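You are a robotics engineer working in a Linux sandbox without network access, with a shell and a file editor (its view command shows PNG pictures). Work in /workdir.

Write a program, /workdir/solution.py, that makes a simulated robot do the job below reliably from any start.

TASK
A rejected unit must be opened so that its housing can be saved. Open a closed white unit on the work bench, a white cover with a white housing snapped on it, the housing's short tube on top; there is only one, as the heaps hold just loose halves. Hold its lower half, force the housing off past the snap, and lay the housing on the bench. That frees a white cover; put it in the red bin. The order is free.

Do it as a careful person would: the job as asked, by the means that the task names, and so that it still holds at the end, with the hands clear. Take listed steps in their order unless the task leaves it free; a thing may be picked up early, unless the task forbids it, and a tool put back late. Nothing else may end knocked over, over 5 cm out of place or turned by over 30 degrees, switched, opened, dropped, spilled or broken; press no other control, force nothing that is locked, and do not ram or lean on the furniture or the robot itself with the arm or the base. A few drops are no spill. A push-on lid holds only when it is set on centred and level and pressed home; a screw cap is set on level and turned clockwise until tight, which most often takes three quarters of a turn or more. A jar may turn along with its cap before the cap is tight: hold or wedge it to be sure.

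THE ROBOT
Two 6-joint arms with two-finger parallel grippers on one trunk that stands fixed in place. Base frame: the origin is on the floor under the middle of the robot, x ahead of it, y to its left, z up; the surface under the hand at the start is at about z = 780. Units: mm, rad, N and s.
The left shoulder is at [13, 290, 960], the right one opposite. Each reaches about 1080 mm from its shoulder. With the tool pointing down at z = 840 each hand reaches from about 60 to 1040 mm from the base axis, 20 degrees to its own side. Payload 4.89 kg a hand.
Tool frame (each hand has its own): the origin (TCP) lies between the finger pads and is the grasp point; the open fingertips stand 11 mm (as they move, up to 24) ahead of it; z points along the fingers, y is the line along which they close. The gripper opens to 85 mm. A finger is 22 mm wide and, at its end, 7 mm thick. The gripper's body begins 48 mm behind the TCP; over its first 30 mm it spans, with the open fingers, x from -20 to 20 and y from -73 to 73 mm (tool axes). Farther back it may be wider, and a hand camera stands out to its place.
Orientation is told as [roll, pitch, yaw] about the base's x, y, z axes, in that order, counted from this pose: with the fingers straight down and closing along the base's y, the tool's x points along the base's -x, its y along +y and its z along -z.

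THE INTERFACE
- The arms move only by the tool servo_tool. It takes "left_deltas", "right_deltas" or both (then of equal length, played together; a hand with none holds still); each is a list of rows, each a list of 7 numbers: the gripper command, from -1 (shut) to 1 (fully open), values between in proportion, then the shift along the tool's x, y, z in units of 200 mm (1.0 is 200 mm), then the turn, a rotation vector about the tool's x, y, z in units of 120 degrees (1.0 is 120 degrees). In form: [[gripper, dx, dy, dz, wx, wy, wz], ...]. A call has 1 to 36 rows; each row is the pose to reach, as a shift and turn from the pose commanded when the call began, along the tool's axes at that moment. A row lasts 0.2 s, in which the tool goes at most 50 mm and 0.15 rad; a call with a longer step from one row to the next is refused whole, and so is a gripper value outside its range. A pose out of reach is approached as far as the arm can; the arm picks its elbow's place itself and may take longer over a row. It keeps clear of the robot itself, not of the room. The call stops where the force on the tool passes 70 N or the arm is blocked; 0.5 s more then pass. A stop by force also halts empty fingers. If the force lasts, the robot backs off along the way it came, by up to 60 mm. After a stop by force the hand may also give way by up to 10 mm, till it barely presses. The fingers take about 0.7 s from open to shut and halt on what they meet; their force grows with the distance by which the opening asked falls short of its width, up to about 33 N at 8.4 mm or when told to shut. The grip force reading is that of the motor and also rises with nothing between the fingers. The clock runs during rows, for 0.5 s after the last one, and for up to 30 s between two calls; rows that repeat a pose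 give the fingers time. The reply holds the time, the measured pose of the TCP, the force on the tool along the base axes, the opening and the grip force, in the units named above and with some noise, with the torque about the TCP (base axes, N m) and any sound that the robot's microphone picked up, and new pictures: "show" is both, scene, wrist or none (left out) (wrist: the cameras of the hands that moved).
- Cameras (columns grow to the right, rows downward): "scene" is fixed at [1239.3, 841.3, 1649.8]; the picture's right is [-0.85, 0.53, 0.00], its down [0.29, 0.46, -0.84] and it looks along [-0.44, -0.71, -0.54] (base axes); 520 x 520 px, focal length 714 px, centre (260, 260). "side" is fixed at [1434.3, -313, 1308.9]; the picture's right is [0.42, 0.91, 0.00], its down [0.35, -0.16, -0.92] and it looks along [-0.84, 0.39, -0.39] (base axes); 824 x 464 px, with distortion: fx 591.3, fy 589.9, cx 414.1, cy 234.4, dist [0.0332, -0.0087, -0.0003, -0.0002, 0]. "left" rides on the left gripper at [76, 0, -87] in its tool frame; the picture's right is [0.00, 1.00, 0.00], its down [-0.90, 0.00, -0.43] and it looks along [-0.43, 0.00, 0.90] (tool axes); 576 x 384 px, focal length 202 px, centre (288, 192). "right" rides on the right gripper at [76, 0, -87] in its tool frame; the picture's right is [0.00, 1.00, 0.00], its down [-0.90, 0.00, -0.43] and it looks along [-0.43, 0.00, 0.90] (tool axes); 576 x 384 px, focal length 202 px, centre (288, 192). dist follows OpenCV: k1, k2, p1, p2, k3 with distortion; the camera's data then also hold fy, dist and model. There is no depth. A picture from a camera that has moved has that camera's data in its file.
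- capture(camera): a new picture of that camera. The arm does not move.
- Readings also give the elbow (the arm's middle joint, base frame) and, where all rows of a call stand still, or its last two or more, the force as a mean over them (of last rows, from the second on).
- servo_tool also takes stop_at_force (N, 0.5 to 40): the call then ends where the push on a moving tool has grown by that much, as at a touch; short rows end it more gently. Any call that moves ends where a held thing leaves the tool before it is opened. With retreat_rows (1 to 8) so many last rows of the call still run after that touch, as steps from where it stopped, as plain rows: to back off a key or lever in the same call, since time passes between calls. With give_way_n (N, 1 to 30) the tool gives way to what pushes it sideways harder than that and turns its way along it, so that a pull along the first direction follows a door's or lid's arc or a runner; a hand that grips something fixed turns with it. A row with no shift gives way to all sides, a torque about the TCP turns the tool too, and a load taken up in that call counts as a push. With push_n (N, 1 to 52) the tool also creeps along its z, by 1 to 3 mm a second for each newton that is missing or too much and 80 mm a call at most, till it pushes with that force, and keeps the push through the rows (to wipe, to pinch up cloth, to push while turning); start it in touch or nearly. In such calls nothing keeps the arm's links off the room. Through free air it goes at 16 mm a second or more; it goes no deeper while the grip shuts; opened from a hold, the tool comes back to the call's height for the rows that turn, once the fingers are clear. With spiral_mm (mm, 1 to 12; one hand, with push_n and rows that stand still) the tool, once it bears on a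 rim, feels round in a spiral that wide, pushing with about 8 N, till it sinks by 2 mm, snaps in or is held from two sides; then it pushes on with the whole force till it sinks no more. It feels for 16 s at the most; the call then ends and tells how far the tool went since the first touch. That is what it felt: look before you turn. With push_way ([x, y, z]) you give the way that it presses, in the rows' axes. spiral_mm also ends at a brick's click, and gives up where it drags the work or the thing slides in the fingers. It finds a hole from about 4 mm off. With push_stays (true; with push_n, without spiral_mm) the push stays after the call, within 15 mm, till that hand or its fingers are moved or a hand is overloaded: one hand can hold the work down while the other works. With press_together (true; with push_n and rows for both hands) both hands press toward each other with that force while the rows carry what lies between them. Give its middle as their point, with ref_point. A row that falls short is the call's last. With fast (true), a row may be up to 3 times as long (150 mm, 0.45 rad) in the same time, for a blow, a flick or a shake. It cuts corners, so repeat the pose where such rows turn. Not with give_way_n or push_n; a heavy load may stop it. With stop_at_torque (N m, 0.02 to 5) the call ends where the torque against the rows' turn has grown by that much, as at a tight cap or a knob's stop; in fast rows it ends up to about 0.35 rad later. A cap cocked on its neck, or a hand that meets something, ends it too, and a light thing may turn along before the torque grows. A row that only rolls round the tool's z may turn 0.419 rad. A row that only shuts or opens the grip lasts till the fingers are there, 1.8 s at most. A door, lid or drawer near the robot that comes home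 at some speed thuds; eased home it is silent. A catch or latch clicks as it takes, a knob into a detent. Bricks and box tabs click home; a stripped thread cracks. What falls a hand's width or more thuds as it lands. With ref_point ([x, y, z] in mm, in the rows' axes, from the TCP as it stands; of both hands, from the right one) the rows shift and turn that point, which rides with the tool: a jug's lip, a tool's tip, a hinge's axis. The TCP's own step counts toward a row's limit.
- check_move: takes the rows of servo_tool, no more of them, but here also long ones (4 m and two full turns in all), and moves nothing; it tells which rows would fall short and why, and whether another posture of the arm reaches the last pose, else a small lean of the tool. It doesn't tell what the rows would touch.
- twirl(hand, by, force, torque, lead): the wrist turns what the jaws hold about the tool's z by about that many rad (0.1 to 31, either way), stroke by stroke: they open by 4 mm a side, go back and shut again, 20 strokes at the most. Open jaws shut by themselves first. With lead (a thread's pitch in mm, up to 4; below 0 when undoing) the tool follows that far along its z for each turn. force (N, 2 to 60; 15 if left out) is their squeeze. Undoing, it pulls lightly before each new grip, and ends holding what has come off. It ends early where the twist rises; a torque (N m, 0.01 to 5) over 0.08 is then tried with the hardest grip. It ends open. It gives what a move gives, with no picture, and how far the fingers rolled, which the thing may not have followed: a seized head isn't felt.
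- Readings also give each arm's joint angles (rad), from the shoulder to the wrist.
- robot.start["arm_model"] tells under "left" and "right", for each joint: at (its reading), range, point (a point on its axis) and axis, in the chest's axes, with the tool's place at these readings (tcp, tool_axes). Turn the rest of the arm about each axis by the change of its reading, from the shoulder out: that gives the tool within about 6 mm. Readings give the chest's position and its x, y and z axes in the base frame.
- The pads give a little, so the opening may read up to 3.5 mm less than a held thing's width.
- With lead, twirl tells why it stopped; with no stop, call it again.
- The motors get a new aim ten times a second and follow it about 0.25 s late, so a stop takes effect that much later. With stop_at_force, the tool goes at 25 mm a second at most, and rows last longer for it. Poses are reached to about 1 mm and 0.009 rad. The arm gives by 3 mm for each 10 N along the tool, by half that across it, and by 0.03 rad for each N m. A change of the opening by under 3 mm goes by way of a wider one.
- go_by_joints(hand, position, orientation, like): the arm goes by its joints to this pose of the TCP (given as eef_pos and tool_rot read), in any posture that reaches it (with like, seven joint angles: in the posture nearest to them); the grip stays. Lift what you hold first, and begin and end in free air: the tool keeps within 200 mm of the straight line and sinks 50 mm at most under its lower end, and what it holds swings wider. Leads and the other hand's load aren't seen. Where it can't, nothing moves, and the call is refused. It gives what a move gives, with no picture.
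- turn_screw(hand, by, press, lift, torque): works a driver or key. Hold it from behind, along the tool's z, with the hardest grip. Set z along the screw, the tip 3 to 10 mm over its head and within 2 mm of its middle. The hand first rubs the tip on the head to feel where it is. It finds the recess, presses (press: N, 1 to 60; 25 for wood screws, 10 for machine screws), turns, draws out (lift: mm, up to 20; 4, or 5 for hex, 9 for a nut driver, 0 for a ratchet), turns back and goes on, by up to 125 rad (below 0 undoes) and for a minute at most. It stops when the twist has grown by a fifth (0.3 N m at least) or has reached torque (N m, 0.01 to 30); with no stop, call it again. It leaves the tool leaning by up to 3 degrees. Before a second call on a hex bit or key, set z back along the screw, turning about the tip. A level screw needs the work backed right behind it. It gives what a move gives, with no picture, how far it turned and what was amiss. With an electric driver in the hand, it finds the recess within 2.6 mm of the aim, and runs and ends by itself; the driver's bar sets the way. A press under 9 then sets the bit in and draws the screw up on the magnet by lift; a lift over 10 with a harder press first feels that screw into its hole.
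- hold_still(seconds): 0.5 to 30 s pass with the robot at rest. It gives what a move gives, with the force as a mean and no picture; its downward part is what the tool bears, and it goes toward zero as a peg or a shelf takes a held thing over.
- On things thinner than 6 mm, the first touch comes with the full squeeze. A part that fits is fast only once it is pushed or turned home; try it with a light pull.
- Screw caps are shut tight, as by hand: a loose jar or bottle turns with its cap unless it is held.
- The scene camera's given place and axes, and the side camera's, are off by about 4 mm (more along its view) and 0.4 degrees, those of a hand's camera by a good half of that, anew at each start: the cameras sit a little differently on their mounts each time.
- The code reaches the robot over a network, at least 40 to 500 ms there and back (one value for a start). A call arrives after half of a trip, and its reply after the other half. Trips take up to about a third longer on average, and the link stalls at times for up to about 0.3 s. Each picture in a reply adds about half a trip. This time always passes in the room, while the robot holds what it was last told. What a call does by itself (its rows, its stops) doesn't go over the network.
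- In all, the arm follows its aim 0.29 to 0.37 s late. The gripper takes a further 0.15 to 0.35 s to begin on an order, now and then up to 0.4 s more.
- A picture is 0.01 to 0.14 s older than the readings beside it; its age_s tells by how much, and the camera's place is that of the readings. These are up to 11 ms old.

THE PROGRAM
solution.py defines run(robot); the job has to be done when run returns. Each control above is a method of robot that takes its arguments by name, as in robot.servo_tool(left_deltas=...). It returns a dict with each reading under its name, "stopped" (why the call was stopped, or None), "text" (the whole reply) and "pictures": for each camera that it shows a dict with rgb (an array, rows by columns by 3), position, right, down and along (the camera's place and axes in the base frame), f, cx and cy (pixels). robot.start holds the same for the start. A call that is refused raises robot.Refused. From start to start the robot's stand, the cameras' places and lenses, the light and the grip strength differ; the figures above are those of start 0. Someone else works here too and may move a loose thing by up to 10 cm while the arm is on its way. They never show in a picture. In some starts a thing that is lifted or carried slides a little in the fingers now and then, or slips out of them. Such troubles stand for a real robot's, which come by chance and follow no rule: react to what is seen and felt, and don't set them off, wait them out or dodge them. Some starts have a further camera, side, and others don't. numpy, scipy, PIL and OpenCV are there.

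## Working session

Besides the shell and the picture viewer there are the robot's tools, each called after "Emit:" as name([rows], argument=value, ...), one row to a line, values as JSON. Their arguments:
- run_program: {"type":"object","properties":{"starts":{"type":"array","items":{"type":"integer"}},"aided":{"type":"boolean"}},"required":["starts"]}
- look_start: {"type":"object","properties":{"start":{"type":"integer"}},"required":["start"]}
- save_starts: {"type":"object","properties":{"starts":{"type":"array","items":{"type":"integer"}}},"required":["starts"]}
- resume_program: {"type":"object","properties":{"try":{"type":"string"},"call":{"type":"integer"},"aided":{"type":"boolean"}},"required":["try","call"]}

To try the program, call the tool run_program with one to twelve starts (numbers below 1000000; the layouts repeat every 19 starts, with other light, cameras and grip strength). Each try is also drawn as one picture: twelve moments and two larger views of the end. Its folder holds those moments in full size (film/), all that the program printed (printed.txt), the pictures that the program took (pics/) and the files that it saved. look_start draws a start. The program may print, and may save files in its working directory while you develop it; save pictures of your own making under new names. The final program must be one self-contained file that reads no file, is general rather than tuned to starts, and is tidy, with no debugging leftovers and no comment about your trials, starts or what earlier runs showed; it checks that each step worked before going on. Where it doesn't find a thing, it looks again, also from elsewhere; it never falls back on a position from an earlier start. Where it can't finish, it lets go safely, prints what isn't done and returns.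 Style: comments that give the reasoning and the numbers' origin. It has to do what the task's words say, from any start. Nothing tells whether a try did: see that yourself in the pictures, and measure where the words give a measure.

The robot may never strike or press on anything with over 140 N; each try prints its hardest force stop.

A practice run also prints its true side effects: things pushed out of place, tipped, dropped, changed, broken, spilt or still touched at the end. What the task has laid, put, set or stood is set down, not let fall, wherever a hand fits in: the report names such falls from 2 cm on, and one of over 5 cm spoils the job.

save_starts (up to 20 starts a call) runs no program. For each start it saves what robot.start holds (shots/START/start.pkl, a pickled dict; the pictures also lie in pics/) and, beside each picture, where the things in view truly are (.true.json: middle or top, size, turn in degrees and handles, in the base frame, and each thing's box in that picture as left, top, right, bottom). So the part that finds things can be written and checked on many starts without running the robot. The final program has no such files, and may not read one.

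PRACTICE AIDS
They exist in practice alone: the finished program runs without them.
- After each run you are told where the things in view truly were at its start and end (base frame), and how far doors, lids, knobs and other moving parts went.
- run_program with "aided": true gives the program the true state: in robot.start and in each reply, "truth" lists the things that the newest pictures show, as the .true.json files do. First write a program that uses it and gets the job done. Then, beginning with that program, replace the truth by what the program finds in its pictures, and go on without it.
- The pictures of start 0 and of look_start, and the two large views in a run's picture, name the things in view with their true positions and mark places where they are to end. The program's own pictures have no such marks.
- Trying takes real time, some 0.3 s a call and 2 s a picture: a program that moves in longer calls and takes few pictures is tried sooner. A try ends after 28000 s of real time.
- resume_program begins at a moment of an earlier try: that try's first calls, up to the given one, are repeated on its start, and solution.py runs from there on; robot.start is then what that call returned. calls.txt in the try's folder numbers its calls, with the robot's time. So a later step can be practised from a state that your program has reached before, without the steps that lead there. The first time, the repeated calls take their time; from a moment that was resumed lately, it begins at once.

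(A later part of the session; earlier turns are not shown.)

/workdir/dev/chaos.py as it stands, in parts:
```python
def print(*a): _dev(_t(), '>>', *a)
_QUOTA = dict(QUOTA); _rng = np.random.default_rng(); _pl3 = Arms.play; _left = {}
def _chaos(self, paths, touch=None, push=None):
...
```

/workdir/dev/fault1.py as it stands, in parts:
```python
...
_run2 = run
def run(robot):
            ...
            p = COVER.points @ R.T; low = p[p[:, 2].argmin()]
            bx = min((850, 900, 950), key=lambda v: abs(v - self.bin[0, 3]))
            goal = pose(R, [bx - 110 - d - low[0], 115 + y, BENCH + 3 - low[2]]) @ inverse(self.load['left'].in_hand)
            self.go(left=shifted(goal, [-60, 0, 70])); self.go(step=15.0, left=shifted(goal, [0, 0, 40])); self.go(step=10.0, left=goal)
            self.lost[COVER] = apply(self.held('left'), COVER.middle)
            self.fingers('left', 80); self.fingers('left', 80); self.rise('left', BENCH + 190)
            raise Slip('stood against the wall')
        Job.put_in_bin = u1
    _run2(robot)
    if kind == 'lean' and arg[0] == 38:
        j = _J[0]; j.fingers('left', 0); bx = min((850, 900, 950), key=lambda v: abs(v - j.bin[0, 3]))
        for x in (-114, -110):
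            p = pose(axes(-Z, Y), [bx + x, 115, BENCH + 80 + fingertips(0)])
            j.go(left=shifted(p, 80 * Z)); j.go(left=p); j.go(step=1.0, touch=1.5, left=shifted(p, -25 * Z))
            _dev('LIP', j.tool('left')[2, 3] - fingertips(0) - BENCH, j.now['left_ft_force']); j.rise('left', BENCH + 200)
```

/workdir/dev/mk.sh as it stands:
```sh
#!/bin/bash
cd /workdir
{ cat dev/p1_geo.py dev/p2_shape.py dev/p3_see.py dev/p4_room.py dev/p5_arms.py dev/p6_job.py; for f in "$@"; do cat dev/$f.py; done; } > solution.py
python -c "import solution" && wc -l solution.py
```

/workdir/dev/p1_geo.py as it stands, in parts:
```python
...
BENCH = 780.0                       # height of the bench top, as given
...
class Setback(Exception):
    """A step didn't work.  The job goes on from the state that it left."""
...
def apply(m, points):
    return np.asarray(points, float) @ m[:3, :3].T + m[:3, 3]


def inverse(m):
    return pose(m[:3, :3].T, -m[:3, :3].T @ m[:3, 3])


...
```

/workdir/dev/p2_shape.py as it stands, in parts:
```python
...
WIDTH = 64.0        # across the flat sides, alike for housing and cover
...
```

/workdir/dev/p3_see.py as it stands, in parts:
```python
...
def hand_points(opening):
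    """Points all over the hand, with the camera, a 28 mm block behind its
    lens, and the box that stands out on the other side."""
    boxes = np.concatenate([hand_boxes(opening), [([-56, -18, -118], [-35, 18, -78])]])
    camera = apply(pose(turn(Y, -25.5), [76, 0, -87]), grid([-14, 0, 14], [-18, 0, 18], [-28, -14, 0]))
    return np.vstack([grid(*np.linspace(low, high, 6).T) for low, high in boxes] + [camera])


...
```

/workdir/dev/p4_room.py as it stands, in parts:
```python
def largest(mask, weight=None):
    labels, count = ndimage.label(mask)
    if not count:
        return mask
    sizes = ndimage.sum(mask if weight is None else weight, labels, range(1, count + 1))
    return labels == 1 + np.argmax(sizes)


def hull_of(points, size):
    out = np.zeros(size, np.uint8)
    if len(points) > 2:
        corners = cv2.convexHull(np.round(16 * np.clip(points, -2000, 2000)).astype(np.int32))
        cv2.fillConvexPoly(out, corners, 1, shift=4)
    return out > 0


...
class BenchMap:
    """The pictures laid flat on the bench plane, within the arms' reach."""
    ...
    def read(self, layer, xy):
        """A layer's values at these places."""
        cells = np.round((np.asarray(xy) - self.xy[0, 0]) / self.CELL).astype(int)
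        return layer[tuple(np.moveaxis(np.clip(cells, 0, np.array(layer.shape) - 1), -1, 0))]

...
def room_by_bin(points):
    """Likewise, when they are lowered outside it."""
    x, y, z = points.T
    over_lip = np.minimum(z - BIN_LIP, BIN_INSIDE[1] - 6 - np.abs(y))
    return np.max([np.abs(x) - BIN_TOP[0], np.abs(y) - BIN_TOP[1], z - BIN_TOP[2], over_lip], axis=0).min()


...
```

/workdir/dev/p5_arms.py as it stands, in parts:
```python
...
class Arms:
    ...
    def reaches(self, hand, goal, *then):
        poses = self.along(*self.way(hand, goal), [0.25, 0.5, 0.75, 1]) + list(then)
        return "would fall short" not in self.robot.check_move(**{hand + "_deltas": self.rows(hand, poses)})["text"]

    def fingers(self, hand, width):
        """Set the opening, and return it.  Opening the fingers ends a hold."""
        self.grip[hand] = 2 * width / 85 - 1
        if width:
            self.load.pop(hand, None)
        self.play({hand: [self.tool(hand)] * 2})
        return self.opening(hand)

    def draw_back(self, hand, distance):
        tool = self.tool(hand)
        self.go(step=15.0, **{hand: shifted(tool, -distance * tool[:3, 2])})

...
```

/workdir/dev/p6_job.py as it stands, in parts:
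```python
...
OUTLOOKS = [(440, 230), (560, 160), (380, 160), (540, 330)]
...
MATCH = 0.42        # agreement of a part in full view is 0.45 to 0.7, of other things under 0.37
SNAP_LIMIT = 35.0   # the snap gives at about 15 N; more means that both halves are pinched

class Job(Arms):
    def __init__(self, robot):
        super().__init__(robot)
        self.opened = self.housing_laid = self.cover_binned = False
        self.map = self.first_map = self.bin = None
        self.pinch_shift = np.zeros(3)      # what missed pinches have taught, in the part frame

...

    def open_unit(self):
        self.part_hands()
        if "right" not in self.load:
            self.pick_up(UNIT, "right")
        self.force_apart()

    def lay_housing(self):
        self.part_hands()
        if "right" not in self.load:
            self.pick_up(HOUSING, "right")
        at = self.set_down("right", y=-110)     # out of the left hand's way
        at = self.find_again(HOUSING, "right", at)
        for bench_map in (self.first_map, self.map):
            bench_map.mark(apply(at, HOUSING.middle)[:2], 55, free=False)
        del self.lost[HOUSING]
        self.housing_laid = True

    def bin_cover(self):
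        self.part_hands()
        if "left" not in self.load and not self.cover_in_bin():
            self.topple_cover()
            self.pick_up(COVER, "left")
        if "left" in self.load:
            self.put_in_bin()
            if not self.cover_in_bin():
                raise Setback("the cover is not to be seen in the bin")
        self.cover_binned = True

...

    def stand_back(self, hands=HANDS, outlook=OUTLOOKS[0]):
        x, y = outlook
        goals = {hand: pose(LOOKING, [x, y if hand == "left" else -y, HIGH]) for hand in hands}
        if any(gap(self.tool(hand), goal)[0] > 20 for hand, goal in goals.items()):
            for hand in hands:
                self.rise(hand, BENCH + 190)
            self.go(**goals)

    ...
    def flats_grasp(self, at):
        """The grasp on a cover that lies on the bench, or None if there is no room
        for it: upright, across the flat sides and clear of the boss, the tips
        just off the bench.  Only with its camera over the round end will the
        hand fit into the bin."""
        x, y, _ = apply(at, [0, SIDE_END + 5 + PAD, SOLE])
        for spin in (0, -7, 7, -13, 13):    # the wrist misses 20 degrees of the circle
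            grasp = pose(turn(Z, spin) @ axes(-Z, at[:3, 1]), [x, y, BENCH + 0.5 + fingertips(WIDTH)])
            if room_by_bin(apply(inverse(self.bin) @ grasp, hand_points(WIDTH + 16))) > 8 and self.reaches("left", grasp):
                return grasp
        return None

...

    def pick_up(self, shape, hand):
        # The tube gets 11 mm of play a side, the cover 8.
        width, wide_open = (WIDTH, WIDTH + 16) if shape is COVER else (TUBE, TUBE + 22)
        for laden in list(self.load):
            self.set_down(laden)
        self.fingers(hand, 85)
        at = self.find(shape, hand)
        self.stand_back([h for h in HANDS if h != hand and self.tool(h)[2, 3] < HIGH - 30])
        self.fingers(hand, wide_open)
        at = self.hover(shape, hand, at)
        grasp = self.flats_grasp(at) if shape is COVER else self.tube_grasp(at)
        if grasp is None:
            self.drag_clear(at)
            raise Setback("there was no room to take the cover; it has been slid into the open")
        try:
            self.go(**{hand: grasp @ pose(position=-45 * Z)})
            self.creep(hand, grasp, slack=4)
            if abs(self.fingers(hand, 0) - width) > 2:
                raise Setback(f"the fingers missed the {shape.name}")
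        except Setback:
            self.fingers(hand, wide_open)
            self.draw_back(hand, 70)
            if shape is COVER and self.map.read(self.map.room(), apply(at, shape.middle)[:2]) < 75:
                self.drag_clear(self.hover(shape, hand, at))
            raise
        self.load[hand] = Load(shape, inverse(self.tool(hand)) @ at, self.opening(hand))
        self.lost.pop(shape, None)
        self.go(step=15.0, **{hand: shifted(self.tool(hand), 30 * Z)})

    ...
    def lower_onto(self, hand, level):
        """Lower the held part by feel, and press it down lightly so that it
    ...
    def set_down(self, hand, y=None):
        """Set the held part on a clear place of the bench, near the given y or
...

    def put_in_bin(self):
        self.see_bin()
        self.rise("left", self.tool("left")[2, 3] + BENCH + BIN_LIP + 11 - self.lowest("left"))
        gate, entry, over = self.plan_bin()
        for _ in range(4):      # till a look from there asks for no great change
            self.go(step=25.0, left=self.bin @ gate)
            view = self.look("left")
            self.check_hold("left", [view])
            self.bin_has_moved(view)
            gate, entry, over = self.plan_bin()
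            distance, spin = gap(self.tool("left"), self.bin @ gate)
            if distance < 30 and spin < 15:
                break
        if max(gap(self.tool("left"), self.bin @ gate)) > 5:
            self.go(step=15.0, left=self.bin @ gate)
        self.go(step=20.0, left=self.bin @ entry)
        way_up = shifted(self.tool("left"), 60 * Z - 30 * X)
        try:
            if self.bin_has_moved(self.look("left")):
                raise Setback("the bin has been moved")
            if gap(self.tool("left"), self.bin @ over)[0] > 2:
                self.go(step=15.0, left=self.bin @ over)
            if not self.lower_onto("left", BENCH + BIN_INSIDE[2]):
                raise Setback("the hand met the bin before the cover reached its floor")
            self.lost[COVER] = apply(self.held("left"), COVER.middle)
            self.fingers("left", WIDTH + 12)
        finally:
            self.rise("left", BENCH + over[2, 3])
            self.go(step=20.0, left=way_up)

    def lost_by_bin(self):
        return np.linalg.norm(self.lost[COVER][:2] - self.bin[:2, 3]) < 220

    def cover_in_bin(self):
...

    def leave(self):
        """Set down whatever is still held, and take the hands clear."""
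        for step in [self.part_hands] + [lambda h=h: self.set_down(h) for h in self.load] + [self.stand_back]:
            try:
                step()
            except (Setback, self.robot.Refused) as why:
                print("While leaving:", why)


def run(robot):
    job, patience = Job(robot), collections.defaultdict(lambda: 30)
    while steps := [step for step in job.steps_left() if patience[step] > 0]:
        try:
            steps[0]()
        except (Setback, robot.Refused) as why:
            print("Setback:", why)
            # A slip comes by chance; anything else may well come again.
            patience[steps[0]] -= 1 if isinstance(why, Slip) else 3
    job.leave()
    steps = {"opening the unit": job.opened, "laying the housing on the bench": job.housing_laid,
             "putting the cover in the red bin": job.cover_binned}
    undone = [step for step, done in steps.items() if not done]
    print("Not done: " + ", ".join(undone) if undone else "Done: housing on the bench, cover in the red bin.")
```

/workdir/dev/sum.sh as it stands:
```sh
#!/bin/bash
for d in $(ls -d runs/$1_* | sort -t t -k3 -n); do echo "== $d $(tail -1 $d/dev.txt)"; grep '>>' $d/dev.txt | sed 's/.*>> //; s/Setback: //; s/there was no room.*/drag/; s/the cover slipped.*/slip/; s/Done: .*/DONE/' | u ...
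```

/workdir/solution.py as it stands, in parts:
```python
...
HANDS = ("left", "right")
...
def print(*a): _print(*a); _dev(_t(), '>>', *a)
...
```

```bash
cd /workdir; for s in 5 10; do echo == $s; grep -v '^ *[0-9.]* \(find_bin\|plan_bin\|white_in\|pushed\|touch\|search\)' runs/028_start$s/dev.txt | cut -c1-200 | sed -n 2,34p; done
```

```text
== 5
 30.0 fingers right 25.7
 43.3 check_hold right True off [ 4.3  1.7 15.6] rot [ 3.1 25.4  7.4]
 55.8 check_hold right True off [ 5.7  0.5 12.3] rot [ 1.4 21.6  6.6]
 59.8 lost {'unit': array([528.6,   0.5, 835.9])} None
 61.0 lost {'unit': array([528.6,   0.5, 835.9])} stopped in row 1 (right hand): the held thing left the tool; the commanded pose is now the measured one
 61.0 >> Setback: stopped in row 1 (right hand): the held thing left the tool; the commanded pose is now the measured one
 85.3 hover unit [531.8  18.6 805.2] n[16.7 13.4 97.7] u[ 97.1 -19.4 -13.9]
 96.1 fingers right 25.3
109.7 check_hold right True off [-3.7  1.   5.6] rot [ 1.2  2.4 -0.7]
135.1 fingers left 63.9
135.1 miss 5.0 tcp [  0.2   9.5 -47.3]
136.8  step R [ 1.1  3.3 -4.1] L [-1.2 -3.7  4. ] T [-3. -2. -3.] open 63.9 25.3 grip 25.3 d [  0.3 -43.1  28.3] None
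138.5  step R [ 1.4  7.4 -7.8] L [-1.9 -7.8  7.3] T [-6.  2. -1.] open 63.9 25.3 grip 25.0 d [  0.  -43.3  28.3] None
140.2  step R [  2.2  11.6 -11.9] L [ -2.2 -11.8  11.4] T [-13.   3.   0.] open 63.9 25.3 grip 25.0 d [ -0.1 -43.4  28.4] None
142.0  step R [-0.4 -0.3 -0.3] L [-0.1  0.1 -0.3] T [0. 1. 0.] open 63.9 25.3 grip 24.4 d [  0.6 -53.5  39.8] pop
142.0 pull pop True
145.9 check_hold right True off [ 1.   0.4 -1.4] rot [ 0.2 -0.9 -0.6]
155.6 lower_onto right True 1.6
178.2 check_hold left True off [ 4.2 -0.5  1.6] rot [ 0.7  5.3 -1. ]
184.3 lost {'cover': array([815.9, 124.7, 906.1])} stopped in row 12 (left hand): the held thing left the tool; the commanded pose is now the measured one
184.3 >> Setback: the cover slipped out of the left hand
203.9 >> Done: housing on the bench, cover in the red bin.
time 203.9
== 10
 25.2 fingers right 25.5
 36.8 check_hold right True off [-1.4  2.   1.7] rot [ 1.5 -2.5  0.4]
 56.7 fingers left 64.2
 56.7 miss 1.0 tcp [  0.7   9.5 -47.3]
 58.1  step R [-1.1  4.3 -4.1] L [ 0.9 -4.1  3.7] T [-2.  1.  4.] open 64.2 25.5 grip 21.6 d [ -0.4 -44.2  26.1] None
 59.5  step R [ 0.3  7.9 -6.9] L [-0.3 -8.1  6.7] T [-7.  0. -1.] open 64.2 25.5 grip 21.8 d [ -0.9 -44.2  26.3] None
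 60.9  step R [  1.1  12.2 -10.1] L [ -1.6 -12.1  10. ] T [-17.   0.   0.] open 64.2 25.5 grip 21.3 d [ -0.9 -44.3  26.4] None
 62.3  step R [-0.1  0.   0. ] L [-0.3 -0.1  0.2] T [-3.  0. -2.] open 64.2 25.5 grip 21.2 d [ -0.3 -55.6  37.1] pop
 62.3 pull pop True
 65.8 check_hold right True off [-3.1  2.1  6.5] rot [-0.7 -0.1 -0.7]
 74.4 lower_onto right True -6.9
 90.0 lost {'cover': array([569.8, 101.1, 885.1])} stopped in row 3 (left hand): the held thing left the tool; the commanded pose is now the measured one
 90.0 >> Setback: the cover slipped out of the left hand
112.4 hover cover [557.9 123.6 788.8] n[-5.8 16.8 98.4] u[ 53.6  83.7 -11.1]
112.4 flats_grasp [546.  131.6 798.3] z[   0.    0. -100.]
123.2 fingers left 63.6
130.1 check_hold left True off [-2.5 -1.5 19.6] rot [   8.4 -111.4   -5.1]
135.5 lost {'cover': array([790.9, 114. , 885.7])} stopped in row 8 (left hand): the held thing left the tool; the commanded pose is now the measured one
135.5 >> Setback: the cover slipped out of the left hand
150.0 fit_leaning 0.24 [-130.8   28.7   46.2] n[-98.8 -13.2   8.1] top 85
171.5 hover cover [684.9 129.3 789. ] n[15.  10.9 98.3] u[ 94.5 -30.8 -11. ]
171.5 flats_grasp [689.6 142.9 798.3] z[   0.    0. -100.]
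184.4 fingers left 63.6
189.6 lost {'cover': array([686.4, 130. , 868.5])} stopped in row 1 (left hand): the held thing left the tool; the commanded pose is now the measured one
189.6 >> Setback: the cover slipped out of the left hand
204.9 fit_leaning 0.23 [-127.    29.8   42.7] n[-98.5  17.3   2.8] top 87
226.2 hover cover [666.4 147.2 789.1] n[16.2  5.2 98.5] u[ 78.5 -61.1  -9.7]
226.2 flats_grasp [675.4 158.4 798.3] z[   0.    0. -100.]
236.6 fingers left 63.9
243.1 check_hold left True off [ 1.9 -1.8 14. ] rot [   5.9 -103.6   -7. ]
252.1 >> Setback: the bin has been moved
255.7 check_hold left True off [-3.5 -0.6 19.8] rot [   4.4 -116.2   -2.1]
272.0 lower_onto left True 0.5
```

```bash
cd /workdir; sed "s/dict(QUOTA)/dict(cover=3)/" dev/chaos.py > dev/chaos1.py; dev/mk.sh tail chaos1; rm -f dev.txt
```

```text
1345 solution.py
```

Emit:
run_program(starts=[26,30,100,101,102,103,104,105], aided=true)

```text
start 26: the program ran to its end; ended at 189 s after 123 calls; force stops 0; side effects: belt cover was dropped, not set down; plastic cover was let fall 9 cm into its place; picture: runs/029_start26/film.png
truly, at the start (base frame, mm): plastic cover middle [591.0, -157.0, 789.0], turned -89.0 degrees; reject bin middle [900.0, 115.0, 842.0], turned -90.0 degrees; spray bottle trigger middle [770.0, -354.0, 1005.0], turned to -0.0 degrees (shut 0.0, open 20.0); plastic housing middle [595.0, -147.0, 814.0], turned -89.0 degrees; spray bottle middle [770.0, -390.0, 915.0], turned -90.0 degrees
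truly, at the end (base frame, mm): plastic cover middle [829.0, 135.0, 793.0], turned -70.0 degrees; reject bin middle [900.0, 115.0, 842.0], turned -90.0 degrees; spray bottle trigger middle [770.0, -354.0, 1005.0], turned to -0.0 degrees (shut 0.0, open 20.0); plastic housing middle [578.0, -113.0, 797.0], turned -90.0 degrees; spray bottle middle [770.0, -390.0, 915.0], turned -90.0 degrees
truly, parts that move: spray bottle trigger turns from 0 (shut) to 20 (open) degrees: -0 at the start, -0 to -0 on the way, -0 at the end; ink pad lid turns from 180 (shut) to 0 (open) degrees: -0 at the start, -0 to -0 on the way, -0 at the end; top bench drawer unit drawer slides from 0 (shut) to 455 (open) mm: 0 at the start, 0 to 0 on the way, 0 at the end

start 30: the program ran to its end; ended at 303 s after 197 calls; force stops 0; side effects: none; picture: runs/029_start30/film.png
truly, at the start (base frame, mm): plastic cover middle [541.0, -157.0, 789.0], turned -89.0 degrees; reject bin middle [850.0, 115.0, 842.0], turned -90.0 degrees; spray bottle trigger middle [720.0, -353.0, 1005.0], turned to -0.0 degrees (shut 0.0, open 20.0); spray bottle middle [720.0, -390.0, 915.0], turned -90.0 degrees; plastic housing middle [545.0, -147.0, 814.0], turned -89.0 degrees; ink pad middle [729.0, -250.0, 784.0], turned -90.0 degrees; ink pad lid middle [803.0, -250.0, 783.0], turned to -0.0 degrees (shut 180.0, open 0.0); empty tape core middle [680.0, 0.0, 785.0], turned -90.0 degrees; lot card middle [735.0, -105.0, 781.0], turned -87.0 degrees
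truly, at the end (base frame, mm): plastic cover middle [835.0, 122.0, 793.0], turned -69.0 degrees; reject bin middle [850.0, 115.0, 842.0], turned -90.0 degrees; spray bottle trigger middle [720.0, -353.0, 1005.0], turned to -0.0 degrees (shut 0.0, open 20.0); plastic housing middle [526.0, -111.0, 797.0], turned -91.0 degrees; spray bottle middle [720.0, -390.0, 915.0], turned -90.0 degrees
truly, parts that move: spray bottle trigger turns from 0 (shut) to 20 (open) degrees: -0 at the start, -0 to -0 on the way, -0 at the end; ink pad lid turns from 180 (shut) to 0 (open) degrees: -0 at the start, -0 to -0 on the way, -0 at the end

start 100: the program ran to its end; ended at 295 s after 149 calls; force stops 0; side effects: belt cover was dropped, not set down; plastic cover was let fall 9 cm into its place; picture: runs/029_start100/film.png
truly, at the start (base frame, mm): plastic cover middle [541.0, -157.0, 789.0], turned -89.0 degrees; reject bin middle [850.0, 115.0, 842.0], turned -90.0 degrees; spray bottle trigger middle [720.0, -353.0, 1005.0], turned to -0.0 degrees (shut 0.0, open 20.0); plastic housing middle [545.0, -147.0, 814.0], turned -89.0 degrees; spray bottle middle [720.0, -390.0, 915.0], turned -90.0 degrees; empty tape core middle [680.0, 0.0, 785.0], turned -90.0 degrees; ink pad middle [729.0, -250.0, 784.0], turned -90.0 degrees; plastic cover middle [755.0, 367.0, 805.0], turned -71.0 degrees; rubber stamp middle [800.0, -10.0, 819.0], turned -90.0 degrees
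truly, at the end (base frame, mm): plastic cover middle [802.0, 97.0, 793.0], turned 18.0 degrees; reject bin middle [850.0, 115.0, 842.0], turned -90.0 degrees; spray bottle trigger middle [720.0, -353.0, 1005.0], turned to -0.0 degrees (shut 0.0, open 20.0); plastic housing middle [528.0, -113.0, 797.0], turned -90.0 degrees; spray bottle middle [720.0, -390.0, 915.0], turned -90.0 degrees
truly, parts that move: spray bottle trigger turns from 0 (shut) to 20 (open) degrees: -0 at the start, -0 to -0 on the way, -0 at the end; ink pad lid turns from 180 (shut) to 0 (open) degrees: -0 at the start, -0 to -0 on the way, -0 at the end

start 101: the program ran to its end; ended at 225 s after 133 calls; force stops 0; side effects: belt cover was dropped, not set down; plastic cover was let fall 9 cm into its place; picture: runs/029_start101/film.png
truly, at the start (base frame, mm): plastic cover middle [641.0, -157.0, 789.0], turned -89.0 degrees; reject bin middle [950.0, 115.0, 842.0], turned -90.0 degrees; spray bottle trigger middle [820.0, -353.0, 1005.0], turned to -0.0 degrees (shut 0.0, open 20.0); plastic housing middle [645.0, -147.0, 814.0], turned -89.0 degrees
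truly, at the end (base frame, mm): plastic cover middle [909.0, 127.0, 794.0], turned -77.0 degrees; reject bin middle [950.0, 115.0, 842.0], turned -90.0 degrees; plastic housing middle [626.0, -113.0, 797.0], turned -86.0 degrees; spray bottle trigger middle [820.0, -353.0, 1005.0], turned to -0.0 degrees (shut 0.0, open 20.0)
truly, parts that move: spray bottle trigger turns from 0 (shut) to 20 (open) degrees: -0 at the start, -0 to -0 on the way, -0 at the end; ink pad lid turns from 180 (shut) to 0 (open) degrees: -0 at the start, -0 to -0 on the way, -0 at the end

start 102: the program ran to its end; ended at 331 s after 207 calls; force stops 0; side effects: none; picture: runs/029_start102/film.png
truly, at the start (base frame, mm): plastic cover middle [591.0, -157.0, 789.0], turned -89.0 degrees; reject bin middle [900.0, 115.0, 842.0], turned -90.0 degrees; spray bottle trigger middle [770.0, -354.0, 1005.0], turned to -0.0 degrees (shut 0.0, open 20.0); plastic cover middle [805.0, 367.0, 805.0], turned -71.0 degrees; empty tape core middle [730.0, 0.0, 785.0], turned -90.0 degrees; plastic housing middle [595.0, -147.0, 814.0], turned -89.0 degrees; plastic cover middle [850.0, 366.0, 809.0], turned -25.0 degrees
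truly, at the end (base frame, mm): plastic cover middle [902.0, 94.0, 793.0], turned 91.0 degrees; reject bin middle [900.0, 115.0, 842.0], turned -90.0 degrees; plastic housing middle [532.0, -112.0, 797.0], turned -87.0 degrees; spray bottle trigger middle [770.0, -354.0, 1005.0], turned to -0.0 degrees (shut 0.0, open 20.0); spray bottle middle [770.0, -390.0, 915.0], turned -90.0 degrees
truly, parts that move: spray bottle trigger turns from 0 (shut) to 20 (open) degrees: -0 at the start, -0 to -0 on the way, -0 at the end; ink pad lid turns from 180 (shut) to 0 (open) degrees: -0 at the start, -0 to -0 on the way, -0 at the end

start 103: the program ran to its end; ended at 134 s after 83 calls; force stops 0; side effects: belt cover was dropped, not set down; plastic cover was let fall 7 cm into its place; picture: runs/029_start103/film.png
truly, at the start (base frame, mm): plastic cover middle [541.0, -157.0, 789.0], turned -89.0 degrees; reject bin middle [850.0, 115.0, 842.0], turned -90.0 degrees; spray bottle trigger middle [720.0, -353.0, 1005.0], turned to -0.0 degrees (shut 0.0, open 20.0); plastic housing middle [545.0, -147.0, 814.0], turned -89.0 degrees; spray bottle middle [720.0, -390.0, 915.0], turned -90.0 degrees
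truly, at the end (base frame, mm): plastic cover middle [785.0, 115.0, 793.0], turned -75.0 degrees; reject bin middle [850.0, 115.0, 842.0], turned -90.0 degrees; spray bottle trigger middle [720.0, -353.0, 1005.0], turned to -0.0 degrees (shut 0.0, open 20.0); plastic housing middle [526.0, -114.0, 797.0], turned -90.0 degrees; spray bottle middle [720.0, -390.0, 915.0], turned -90.0 degrees
truly, parts that move: spray bottle trigger turns from 0 (shut) to 20 (open) degrees: -0 at the start, -0 to -0 on the way, -0 at the end; ink pad lid turns from 180 (shut) to 0 (open) degrees: -0 at the start, -0 to -0 on the way, -0 at the end

start 104: the program ran to its end; ended at 196 s after 126 calls; force stops 0; side effects: belt cover was dropped, not set down; plastic cover was let fall 10 cm into its place; picture: runs/029_start104/film.png
truly, at the start (base frame, mm): plastic cover middle [641.0, -157.0, 789.0], turned -89.0 degrees; reject bin middle [950.0, 115.0, 842.0], turned -90.0 degrees; spray bottle trigger middle [820.0, -354.0, 1005.0], turned to -0.0 degrees (shut 0.0, open 20.0); plastic housing middle [645.0, -147.0, 814.0], turned -89.0 degrees; spray bottle middle [820.0, -390.0, 915.0], turned -90.0 degrees
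truly, at the end (base frame, mm): plastic cover middle [914.0, 133.0, 793.0], turned -71.0 degrees; reject bin middle [950.0, 115.0, 842.0], turned -90.0 degrees; plastic housing middle [589.0, -109.0, 797.0], turned -89.0 degrees; spray bottle trigger middle [820.0, -354.0, 1005.0], turned to -0.0 degrees (shut 0.0, open 20.0)
truly, parts that move: spray bottle trigger turns from 0 (shut) to 20 (open) degrees: -0 at the start, -0 to -0 on the way, -0 at the end; ink pad lid turns from 180 (shut) to 0 (open) degrees: -0 at the start, -0 to -0 on the way, -0 at the end; top bench drawer unit drawer slides from 0 (shut) to 455 (open) mm: 0 at the start, 0 to 0 on the way, 0 at the end

start 105: the program ran to its end; ended at 341 s after 182 calls; force stops 0; side effects: none; picture: runs/029_start105/film.png
truly, at the start (base frame, mm): plastic cover middle [591.0, -157.0, 789.0], turned -89.0 degrees; reject bin middle [900.0, 115.0, 842.0], turned -90.0 degrees; spray bottle trigger middle [770.0, -354.0, 1005.0], turned to -0.0 degrees (shut 0.0, open 20.0); spray bottle middle [770.0, -390.0, 915.0], turned -90.0 degrees; plastic housing middle [595.0, -147.0, 814.0], turned -89.0 degrees; plastic cover middle [805.0, 367.0, 805.0], turned -71.0 degrees; ink pad middle [779.0, -250.0, 784.0], turned -90.0 degrees; plastic cover middle [850.0, 366.0, 809.0], turned -25.0 degrees; plastic cover middle [881.0, 435.0, 854.0], turned 115.0 degrees; plastic cover middle [824.0, 431.0, 802.0], turned -127.0 degrees; plastic cover middle [855.0, 425.0, 794.0], turned 153.0 degrees; black pawl middle [879.0, 257.0, 782.0], turned -14.0 degrees; lot card middle [785.0, -105.0, 781.0], turned -87.0 degrees; black pawl middle [886.0, 283.0, 786.0], turned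 -158.0 degrees; black pawl middle [885.0, 271.0, 784.0], turned -79.0 degrees; black pawl middle [890.0, 245.0, 788.0], turned -120.0 degrees
truly, at the end (base frame, mm): plastic cover middle [899.0, 95.0, 793.0], turned 93.0 degrees; reject bin middle [900.0, 115.0, 842.0], turned -90.0 degrees; spray bottle trigger middle [770.0, -354.0, 1005.0], turned to -0.0 degrees (shut 0.0, open 20.0); plastic housing middle [545.0, -114.0, 797.0], turned -92.0 degrees; spray bottle middle [770.0, -390.0, 915.0], turned -90.0 degrees
truly, parts that move: spray bottle trigger turns from 0 (shut) to 20 (open) degrees: -0 at the start, -0 to -0 on the way, -0 at the end; ink pad lid turns from 180 (shut) to 0 (open) degrees: -0 at the start, -0 to -0 on the way, -0 at the end; top bench drawer unit drawer slides from 0 (shut) to 455 (open) mm: 0 at the start, 0 to 0 on the way, 0 at the end
```

```bash
cd /workdir; dev/sum.sh 029
```

```text
== runs/029_start26 time 188.6
 forced x3; DONE;
== runs/029_start30 time 302.5
 slip; forced x3; drag; slip; DONE;
== runs/029_start100 time 294.6
 forced x2; the fingers missed the cover; forced; DONE;
== runs/029_start101 time 225.3
 forced; drag; forced; DONE;
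== runs/029_start102 time 330.7
 forced x2; drag; forced; DONE;
== runs/029_start103 time 134.2
 forced x2; DONE;
== runs/029_start104 time 195.7
 forced x3; DONE;
== runs/029_start105 time 340.4
 forced x3; drag; DONE;
```

```bash
cd /workdir; python - <<'EOF'
def sub(p,a,b):
    s=open(p).read(); assert s.count(a)==1,(p,a,s.count(a)); open(p,'w').write(s.replace(a,b))
sub('dev/p4_room.py','def largest(mask, weight=None):\n','''# ---------------------------------------------------------------- the bench and the bin

def largest(mask, weight=None):
    """The mask's largest connected patch."""
''')
sub('dev/p4_room.py','def hull_of(points, size):\n','def hull_of(points, size):\n    """A mask of this size with the convex hull of the pixel positions filled in."""\n')
sub('dev/p6_job.py','# the snap gives at about 15 N; more means that both halves are pinched','# the snap gives by about 20 N; more means that both halves are pinched')
sub('dev/p6_job.py','''        self.map = self.first_map = self.bin = None
''','''        self.map = self.first_map = None    # the bench as last seen, and before any part was moved
        self.bin = None                     # its pose
''')
sub('dev/p6_job.py','''    def open_unit(self):
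''','''    def open_unit(self):
        """Both hands take the unit, one by each half, and pull it apart."""
''')
sub('dev/p6_job.py','''    def lay_housing(self):
''','''    def lay_housing(self):
        """Set the housing on the bench, and see that it lies there."""
''')
sub('dev/p6_job.py','''    def bin_cover(self):
''','''    def bin_cover(self):
        """Set the cover in the bin, and see that it lies there."""
''')
sub('dev/p6_job.py','''    def stand_back(self, hands=HANDS, outlook=OUTLOOKS[0]):
''','''    def stand_back(self, hands=HANDS, outlook=OUTLOOKS[0]):
        """Take the hands up and out of the way, each to its own side."""
''')
sub('dev/p6_job.py','''    def pick_up(self, shape, hand):
        # The tube gets 11 mm of play a side, the cover 8.
''','''    def pick_up(self, shape, hand):
        """Find the part and lift it; the opening tells whether the fingers have
        it.  On their way down they clear the tube by 11 mm a side, the cover by 8."""
''')
sub('dev/p6_job.py','''    def put_in_bin(self):
''','''    def put_in_bin(self):
        """Carry the cover in over the bin's low front wall and set it on the floor."""
''')
sub('dev/p6_job.py','''    def lost_by_bin(self):
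''','''    def lost_by_bin(self):
        """Whether the cover left the hand within about 100 mm of the bin's walls."""
''')
sub('dev/p6_job.py','''def run(robot):
''','''def run(robot):
    """Take the steps till all are done, or till those left have failed ten times."""
''')
EOF
dev/mk.sh; python -m pyflakes solution.py 2>&1 | head; awk 'length>115{print FILENAME": "FNR": "length}' solution.py; grep -n -i "trial\|earlier\|start [0-9]\|debug\|open(\|pickle\|truth" solution.py; python - <<'EOF'
import re
s=open('/workdir/solution.py').read()
print([ (s[:m.start()].count('\n')+1) for m in re.finditer(r'\n{4,}',s)])
for n in re.findall(r'^\s*def (\w+)|^(\w+) = ',s,re.M):
    n=n[0] or n[1]
    if len(re.findall(r'\b'+n+r'\b',s))<2: print('unused',n)
for m in re.finditer(r'\n(\n*)(def |class |# -----)',s):
    prev=s[:m.start()].split('\n')[-1]
    if len(m.group(1))!=2 and not prev.startswith('# ---'): print('spacing',s[:m.start()].count('\n')+1,len(m.group(1)),prev[:50])
EOF
tail -22 solution.py
```

```text
1263 solution.py
python3.13: No module named pyflakes
solution.py: 684: 116
solution.py: 817: 117
solution.py: 883: 122
[]
unused run
        for step in [self.part_hands] + [lambda h=h: self.set_down(h) for h in self.load] + [self.stand_back]:
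            try:
                step()
            except (Setback, self.robot.Refused) as why:
                print("While leaving:", why)


def run(robot):
    """Take the steps till all are done, or till those left have failed ten times."""
    job, patience = Job(robot), collections.defaultdict(lambda: 30)
    while steps := [step for step in job.steps_left() if patience[step] > 0]:
        try:
            steps[0]()
        except (Setback, robot.Refused) as why:
            print("Setback:", why)
            # A slip comes by chance; anything else may well come again.
            patience[steps[0]] -= 1 if isinstance(why, Slip) else 3
    job.leave()
    steps = {"opening the unit": job.opened, "laying the housing on the bench": job.housing_laid,
             "putting the cover in the red bin": job.cover_binned}
    undone = [step for step, done in steps.items() if not done]
    print("Not done: " + ", ".join(undone) if undone else "Done: housing on the bench, cover in the red bin.")
```

```bash
cd /workdir; python - <<'EOF'
def sub(p,a,b):
    s=open(p).read(); assert s.count(a)==1,(p,a,s.count(a)); open(p,'w').write(s.replace(a,b))
sub('dev/p6_job.py','''            if room_by_bin(apply(inverse(self.bin) @ grasp, hand_points(WIDTH + 16))) > 8 and self.reaches("left", grasp):
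''','''            room = room_by_bin(apply(inverse(self.bin) @ grasp, hand_points(WIDTH + 16)))
            if room > 8 and self.reaches("left", grasp):
''')
sub('dev/p6_job.py','''    def leave(self):
        """Set down whatever is still held, and take the hands clear."""
        for step in [self.part_hands] + [lambda h=h: self.set_down(h) for h in self.load] + [self.stand_back]:
''','''    # ------------------------------------------------------------ the end

    def let_go(self, hand):
        """Set the held part on a clear place, or else on whatever is below it."""
        try:
            self.set_down(hand)
        finally:
            if hand in self.load:
                self.lower_onto(hand, BENCH)
                self.fingers(hand, 85)
                self.draw_back(hand, 70)

    def leave(self):
        """Let go of whatever is still held, and take the hands clear."""
        for step in [self.part_hands] + [lambda h=h: self.let_go(h) for h in self.load] + [self.stand_back]:
''')
sub('dev/p6_job.py','''"""Take the steps till all are done, or till those left have failed ten times."""''','''"""Take the steps till all are done, or till those left have failed too often."""''')
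sub('dev/p6_job.py','''            # A slip comes by chance; anything else may well come again.
''','''            # Ten tries a step.  A slip comes by chance, so it counts for less.
''')
sub('dev/fault.py','''    _run2(robot)
''','''    if kind in ('nobin', 'noplace'):
        globals()['find_bin'] = lambda *a: None
        globals()['OUTLOOKS'] = OUTLOOKS[:1]
    if kind == 'noplace':
        l0 = Job.leave
        def no(*a, **k): raise Setback('no place')
        def l1(self): BenchMap.clear_spot = no; l0(self)
        Job.leave = l1
    if kind == 'nosnap':
        def p2(self, n): raise Setback('no snap')
        Job.pull = p2
    _run2(robot)
''')
EOF
sed "s/= CASES/= [('nobin',0),('noplace',0),('nosnap',0)]/; s/{TAG}/f/" dev/fault.py > dev/fault1.py; dev/mk.sh tail fault1; rm -f dev.txt
```

```text
1425 solution.py
```

Emit:
run_program(starts=[1,3,8], aided=true)

```text
start 1: the program ran to its end; ended at 440 s after 230 calls; force stops 0; side effects: none; picture: runs/030_start1/film.png
truly, at the start (base frame, mm): plastic cover middle [591.0, -157.0, 789.0], turned -89.0 degrees; reject bin middle [900.0, 115.0, 842.0], turned -90.0 degrees; spray bottle trigger middle [770.0, -354.0, 1005.0], turned to -0.0 degrees (shut 0.0, open 20.0); plastic cover middle [805.0, 367.0, 805.0], turned -71.0 degrees; plastic housing middle [595.0, -147.0, 814.0], turned -89.0 degrees
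truly, at the end (base frame, mm): plastic cover middle [513.0, -21.0, 789.0], turned -91.0 degrees; reject bin middle [900.0, 115.0, 842.0], turned -90.0 degrees; spray bottle trigger middle [770.0, -354.0, 1005.0], turned to -0.0 degrees (shut 0.0, open 20.0); plastic housing middle [517.0, -11.0, 814.0], turned -91.0 degrees; spray bottle middle [770.0, -390.0, 915.0], turned -90.0 degrees
truly, parts that move: spray bottle trigger turns from 0 (shut) to 20 (open) degrees: -0 at the start, -0 to -0 on the way, -0 at the end; ink pad lid turns from 180 (shut) to 0 (open) degrees: -0 at the start, -0 to -0 on the way, -0 at the end

start 3: the program ran to its end; ended at 113 s after 87 calls; force stops 0; side effects: none; picture: runs/030_start3/film.png
truly, at the start (base frame, mm): plastic cover middle [641.0, -157.0, 789.0], turned -89.0 degrees; reject bin middle [950.0, 115.0, 842.0], turned -90.0 degrees; spray bottle trigger middle [820.0, -354.0, 1005.0], turned to -0.0 degrees (shut 0.0, open 20.0)
truly, at the end (base frame, mm): plastic cover middle [538.0, 228.0, 789.0], turned 5.0 degrees; reject bin middle [950.0, 115.0, 842.0], turned -90.0 degrees; plastic housing middle [630.0, -112.0, 797.0], turned -91.0 degrees; spray bottle trigger middle [820.0, -354.0, 1005.0], turned to -0.0 degrees (shut 0.0, open 20.0)
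truly, parts that move: spray bottle trigger turns from 0 (shut) to 20 (open) degrees: -0 at the start, -0 to -0 on the way, -0 at the end; ink pad lid turns from 180 (shut) to 0 (open) degrees: -0 at the start, -0 to -0 on the way, -0 at the end

start 8: the program ran to its end; ended at 132 s after 88 calls; force stops 0; side effects: none; picture: runs/030_start8/film.png
truly, at the start (base frame, mm): plastic cover middle [541.0, -157.0, 789.0], turned -89.0 degrees; reject bin middle [850.0, 115.0, 842.0], turned -90.0 degrees; spray bottle trigger middle [720.0, -353.0, 1005.0], turned to -0.0 degrees (shut 0.0, open 20.0); plastic housing middle [545.0, -147.0, 814.0], turned -89.0 degrees; spray bottle middle [720.0, -390.0, 915.0], turned -90.0 degrees; ink pad middle [729.0, -250.0, 784.0], turned -90.0 degrees
truly, at the end (base frame, mm): plastic cover middle [429.0, 229.0, 789.0], turned 4.0 degrees; reject bin middle [850.0, 115.0, 842.0], turned -90.0 degrees; spray bottle trigger middle [720.0, -353.0, 1005.0], turned to -0.0 degrees (shut 0.0, open 20.0); plastic housing middle [530.0, -113.0, 797.0], turned -90.0 degrees; spray bottle middle [720.0, -390.0, 915.0], turned -90.0 degrees
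truly, parts that move: spray bottle trigger turns from 0 (shut) to 20 (open) degrees: -0 at the start, -0 to -0 on the way, -0 at the end; ink pad lid turns from 180 (shut) to 0 (open) degrees: -0 at the start, -0 to -0 on the way, -0 at the end; top bench drawer unit drawer slides from 0 (shut) to 455 (open) mm: 0 at the start, 0 to 0 on the way, 0 at the end
```

```bash
cd /workdir; dev/sum.sh 030; head -qn1 runs/030*/dev.txt; for d in runs/030*; do tail -5 $d/dev.txt | cut -c1-140; done
```

```text
== runs/030_start1 time 439.3
 the unit sits badly in the fingers; taking it afresh; no snap x9; Not done: opening the unit, laying the housing on the bench, putting the cover in the red bin;
== runs/030_start3 time 113.4
 the red bin is not to be seen x10; Not done: putting the cover in the red bin;
== runs/030_start8 time 131.9
 the red bin is not to be seen x10; While leaving: no place; Not done: putting the cover in the red bin;
CASE ('nosnap', 0) /workdir/runs/030_start1
CASE ('nobin', 0) /workdir/runs/030_start3
CASE ('noplace', 0) /workdir/runs/030_start8
415.8 check_hold right True off [-1.2 -0.5  1.7] rot [ 0.9  0.1 -0.2]
425.8 pushed [515.6 111.7 851. ] [-0.2, 1.4, 0.5]
425.8 lower_onto right True -2.3
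439.3 >> Not done: opening the unit, laying the housing on the bench, putting the cover in the red bin
time 439.3
 82.8 >> Setback: the red bin is not to be seen
106.0 pushed [555.5 229.3 827.6] [-0.6, -0.3, 2.8]
106.0 lower_onto left True 2.8
113.4 >> Not done: putting the cover in the red bin
time 113.4
124.1 pushed [439.5 229.9 828.2] [-0.1, -0.4, 2.7]
124.1 lower_onto left True 3.0
127.7 >> While leaving: no place
131.9 >> Not done: putting the cover in the red bin
time 131.9
```

```bash
cd /workdir; dev/mk.sh; rm -f dev.txt; grep -c "_dev\|_wrap" solution.py; md5sum solution.py; cp solution.py dev/final_a.py
```

```text
1276 solution.py
0
68043fd1e318659f29421b72066bab52  solution.py
```

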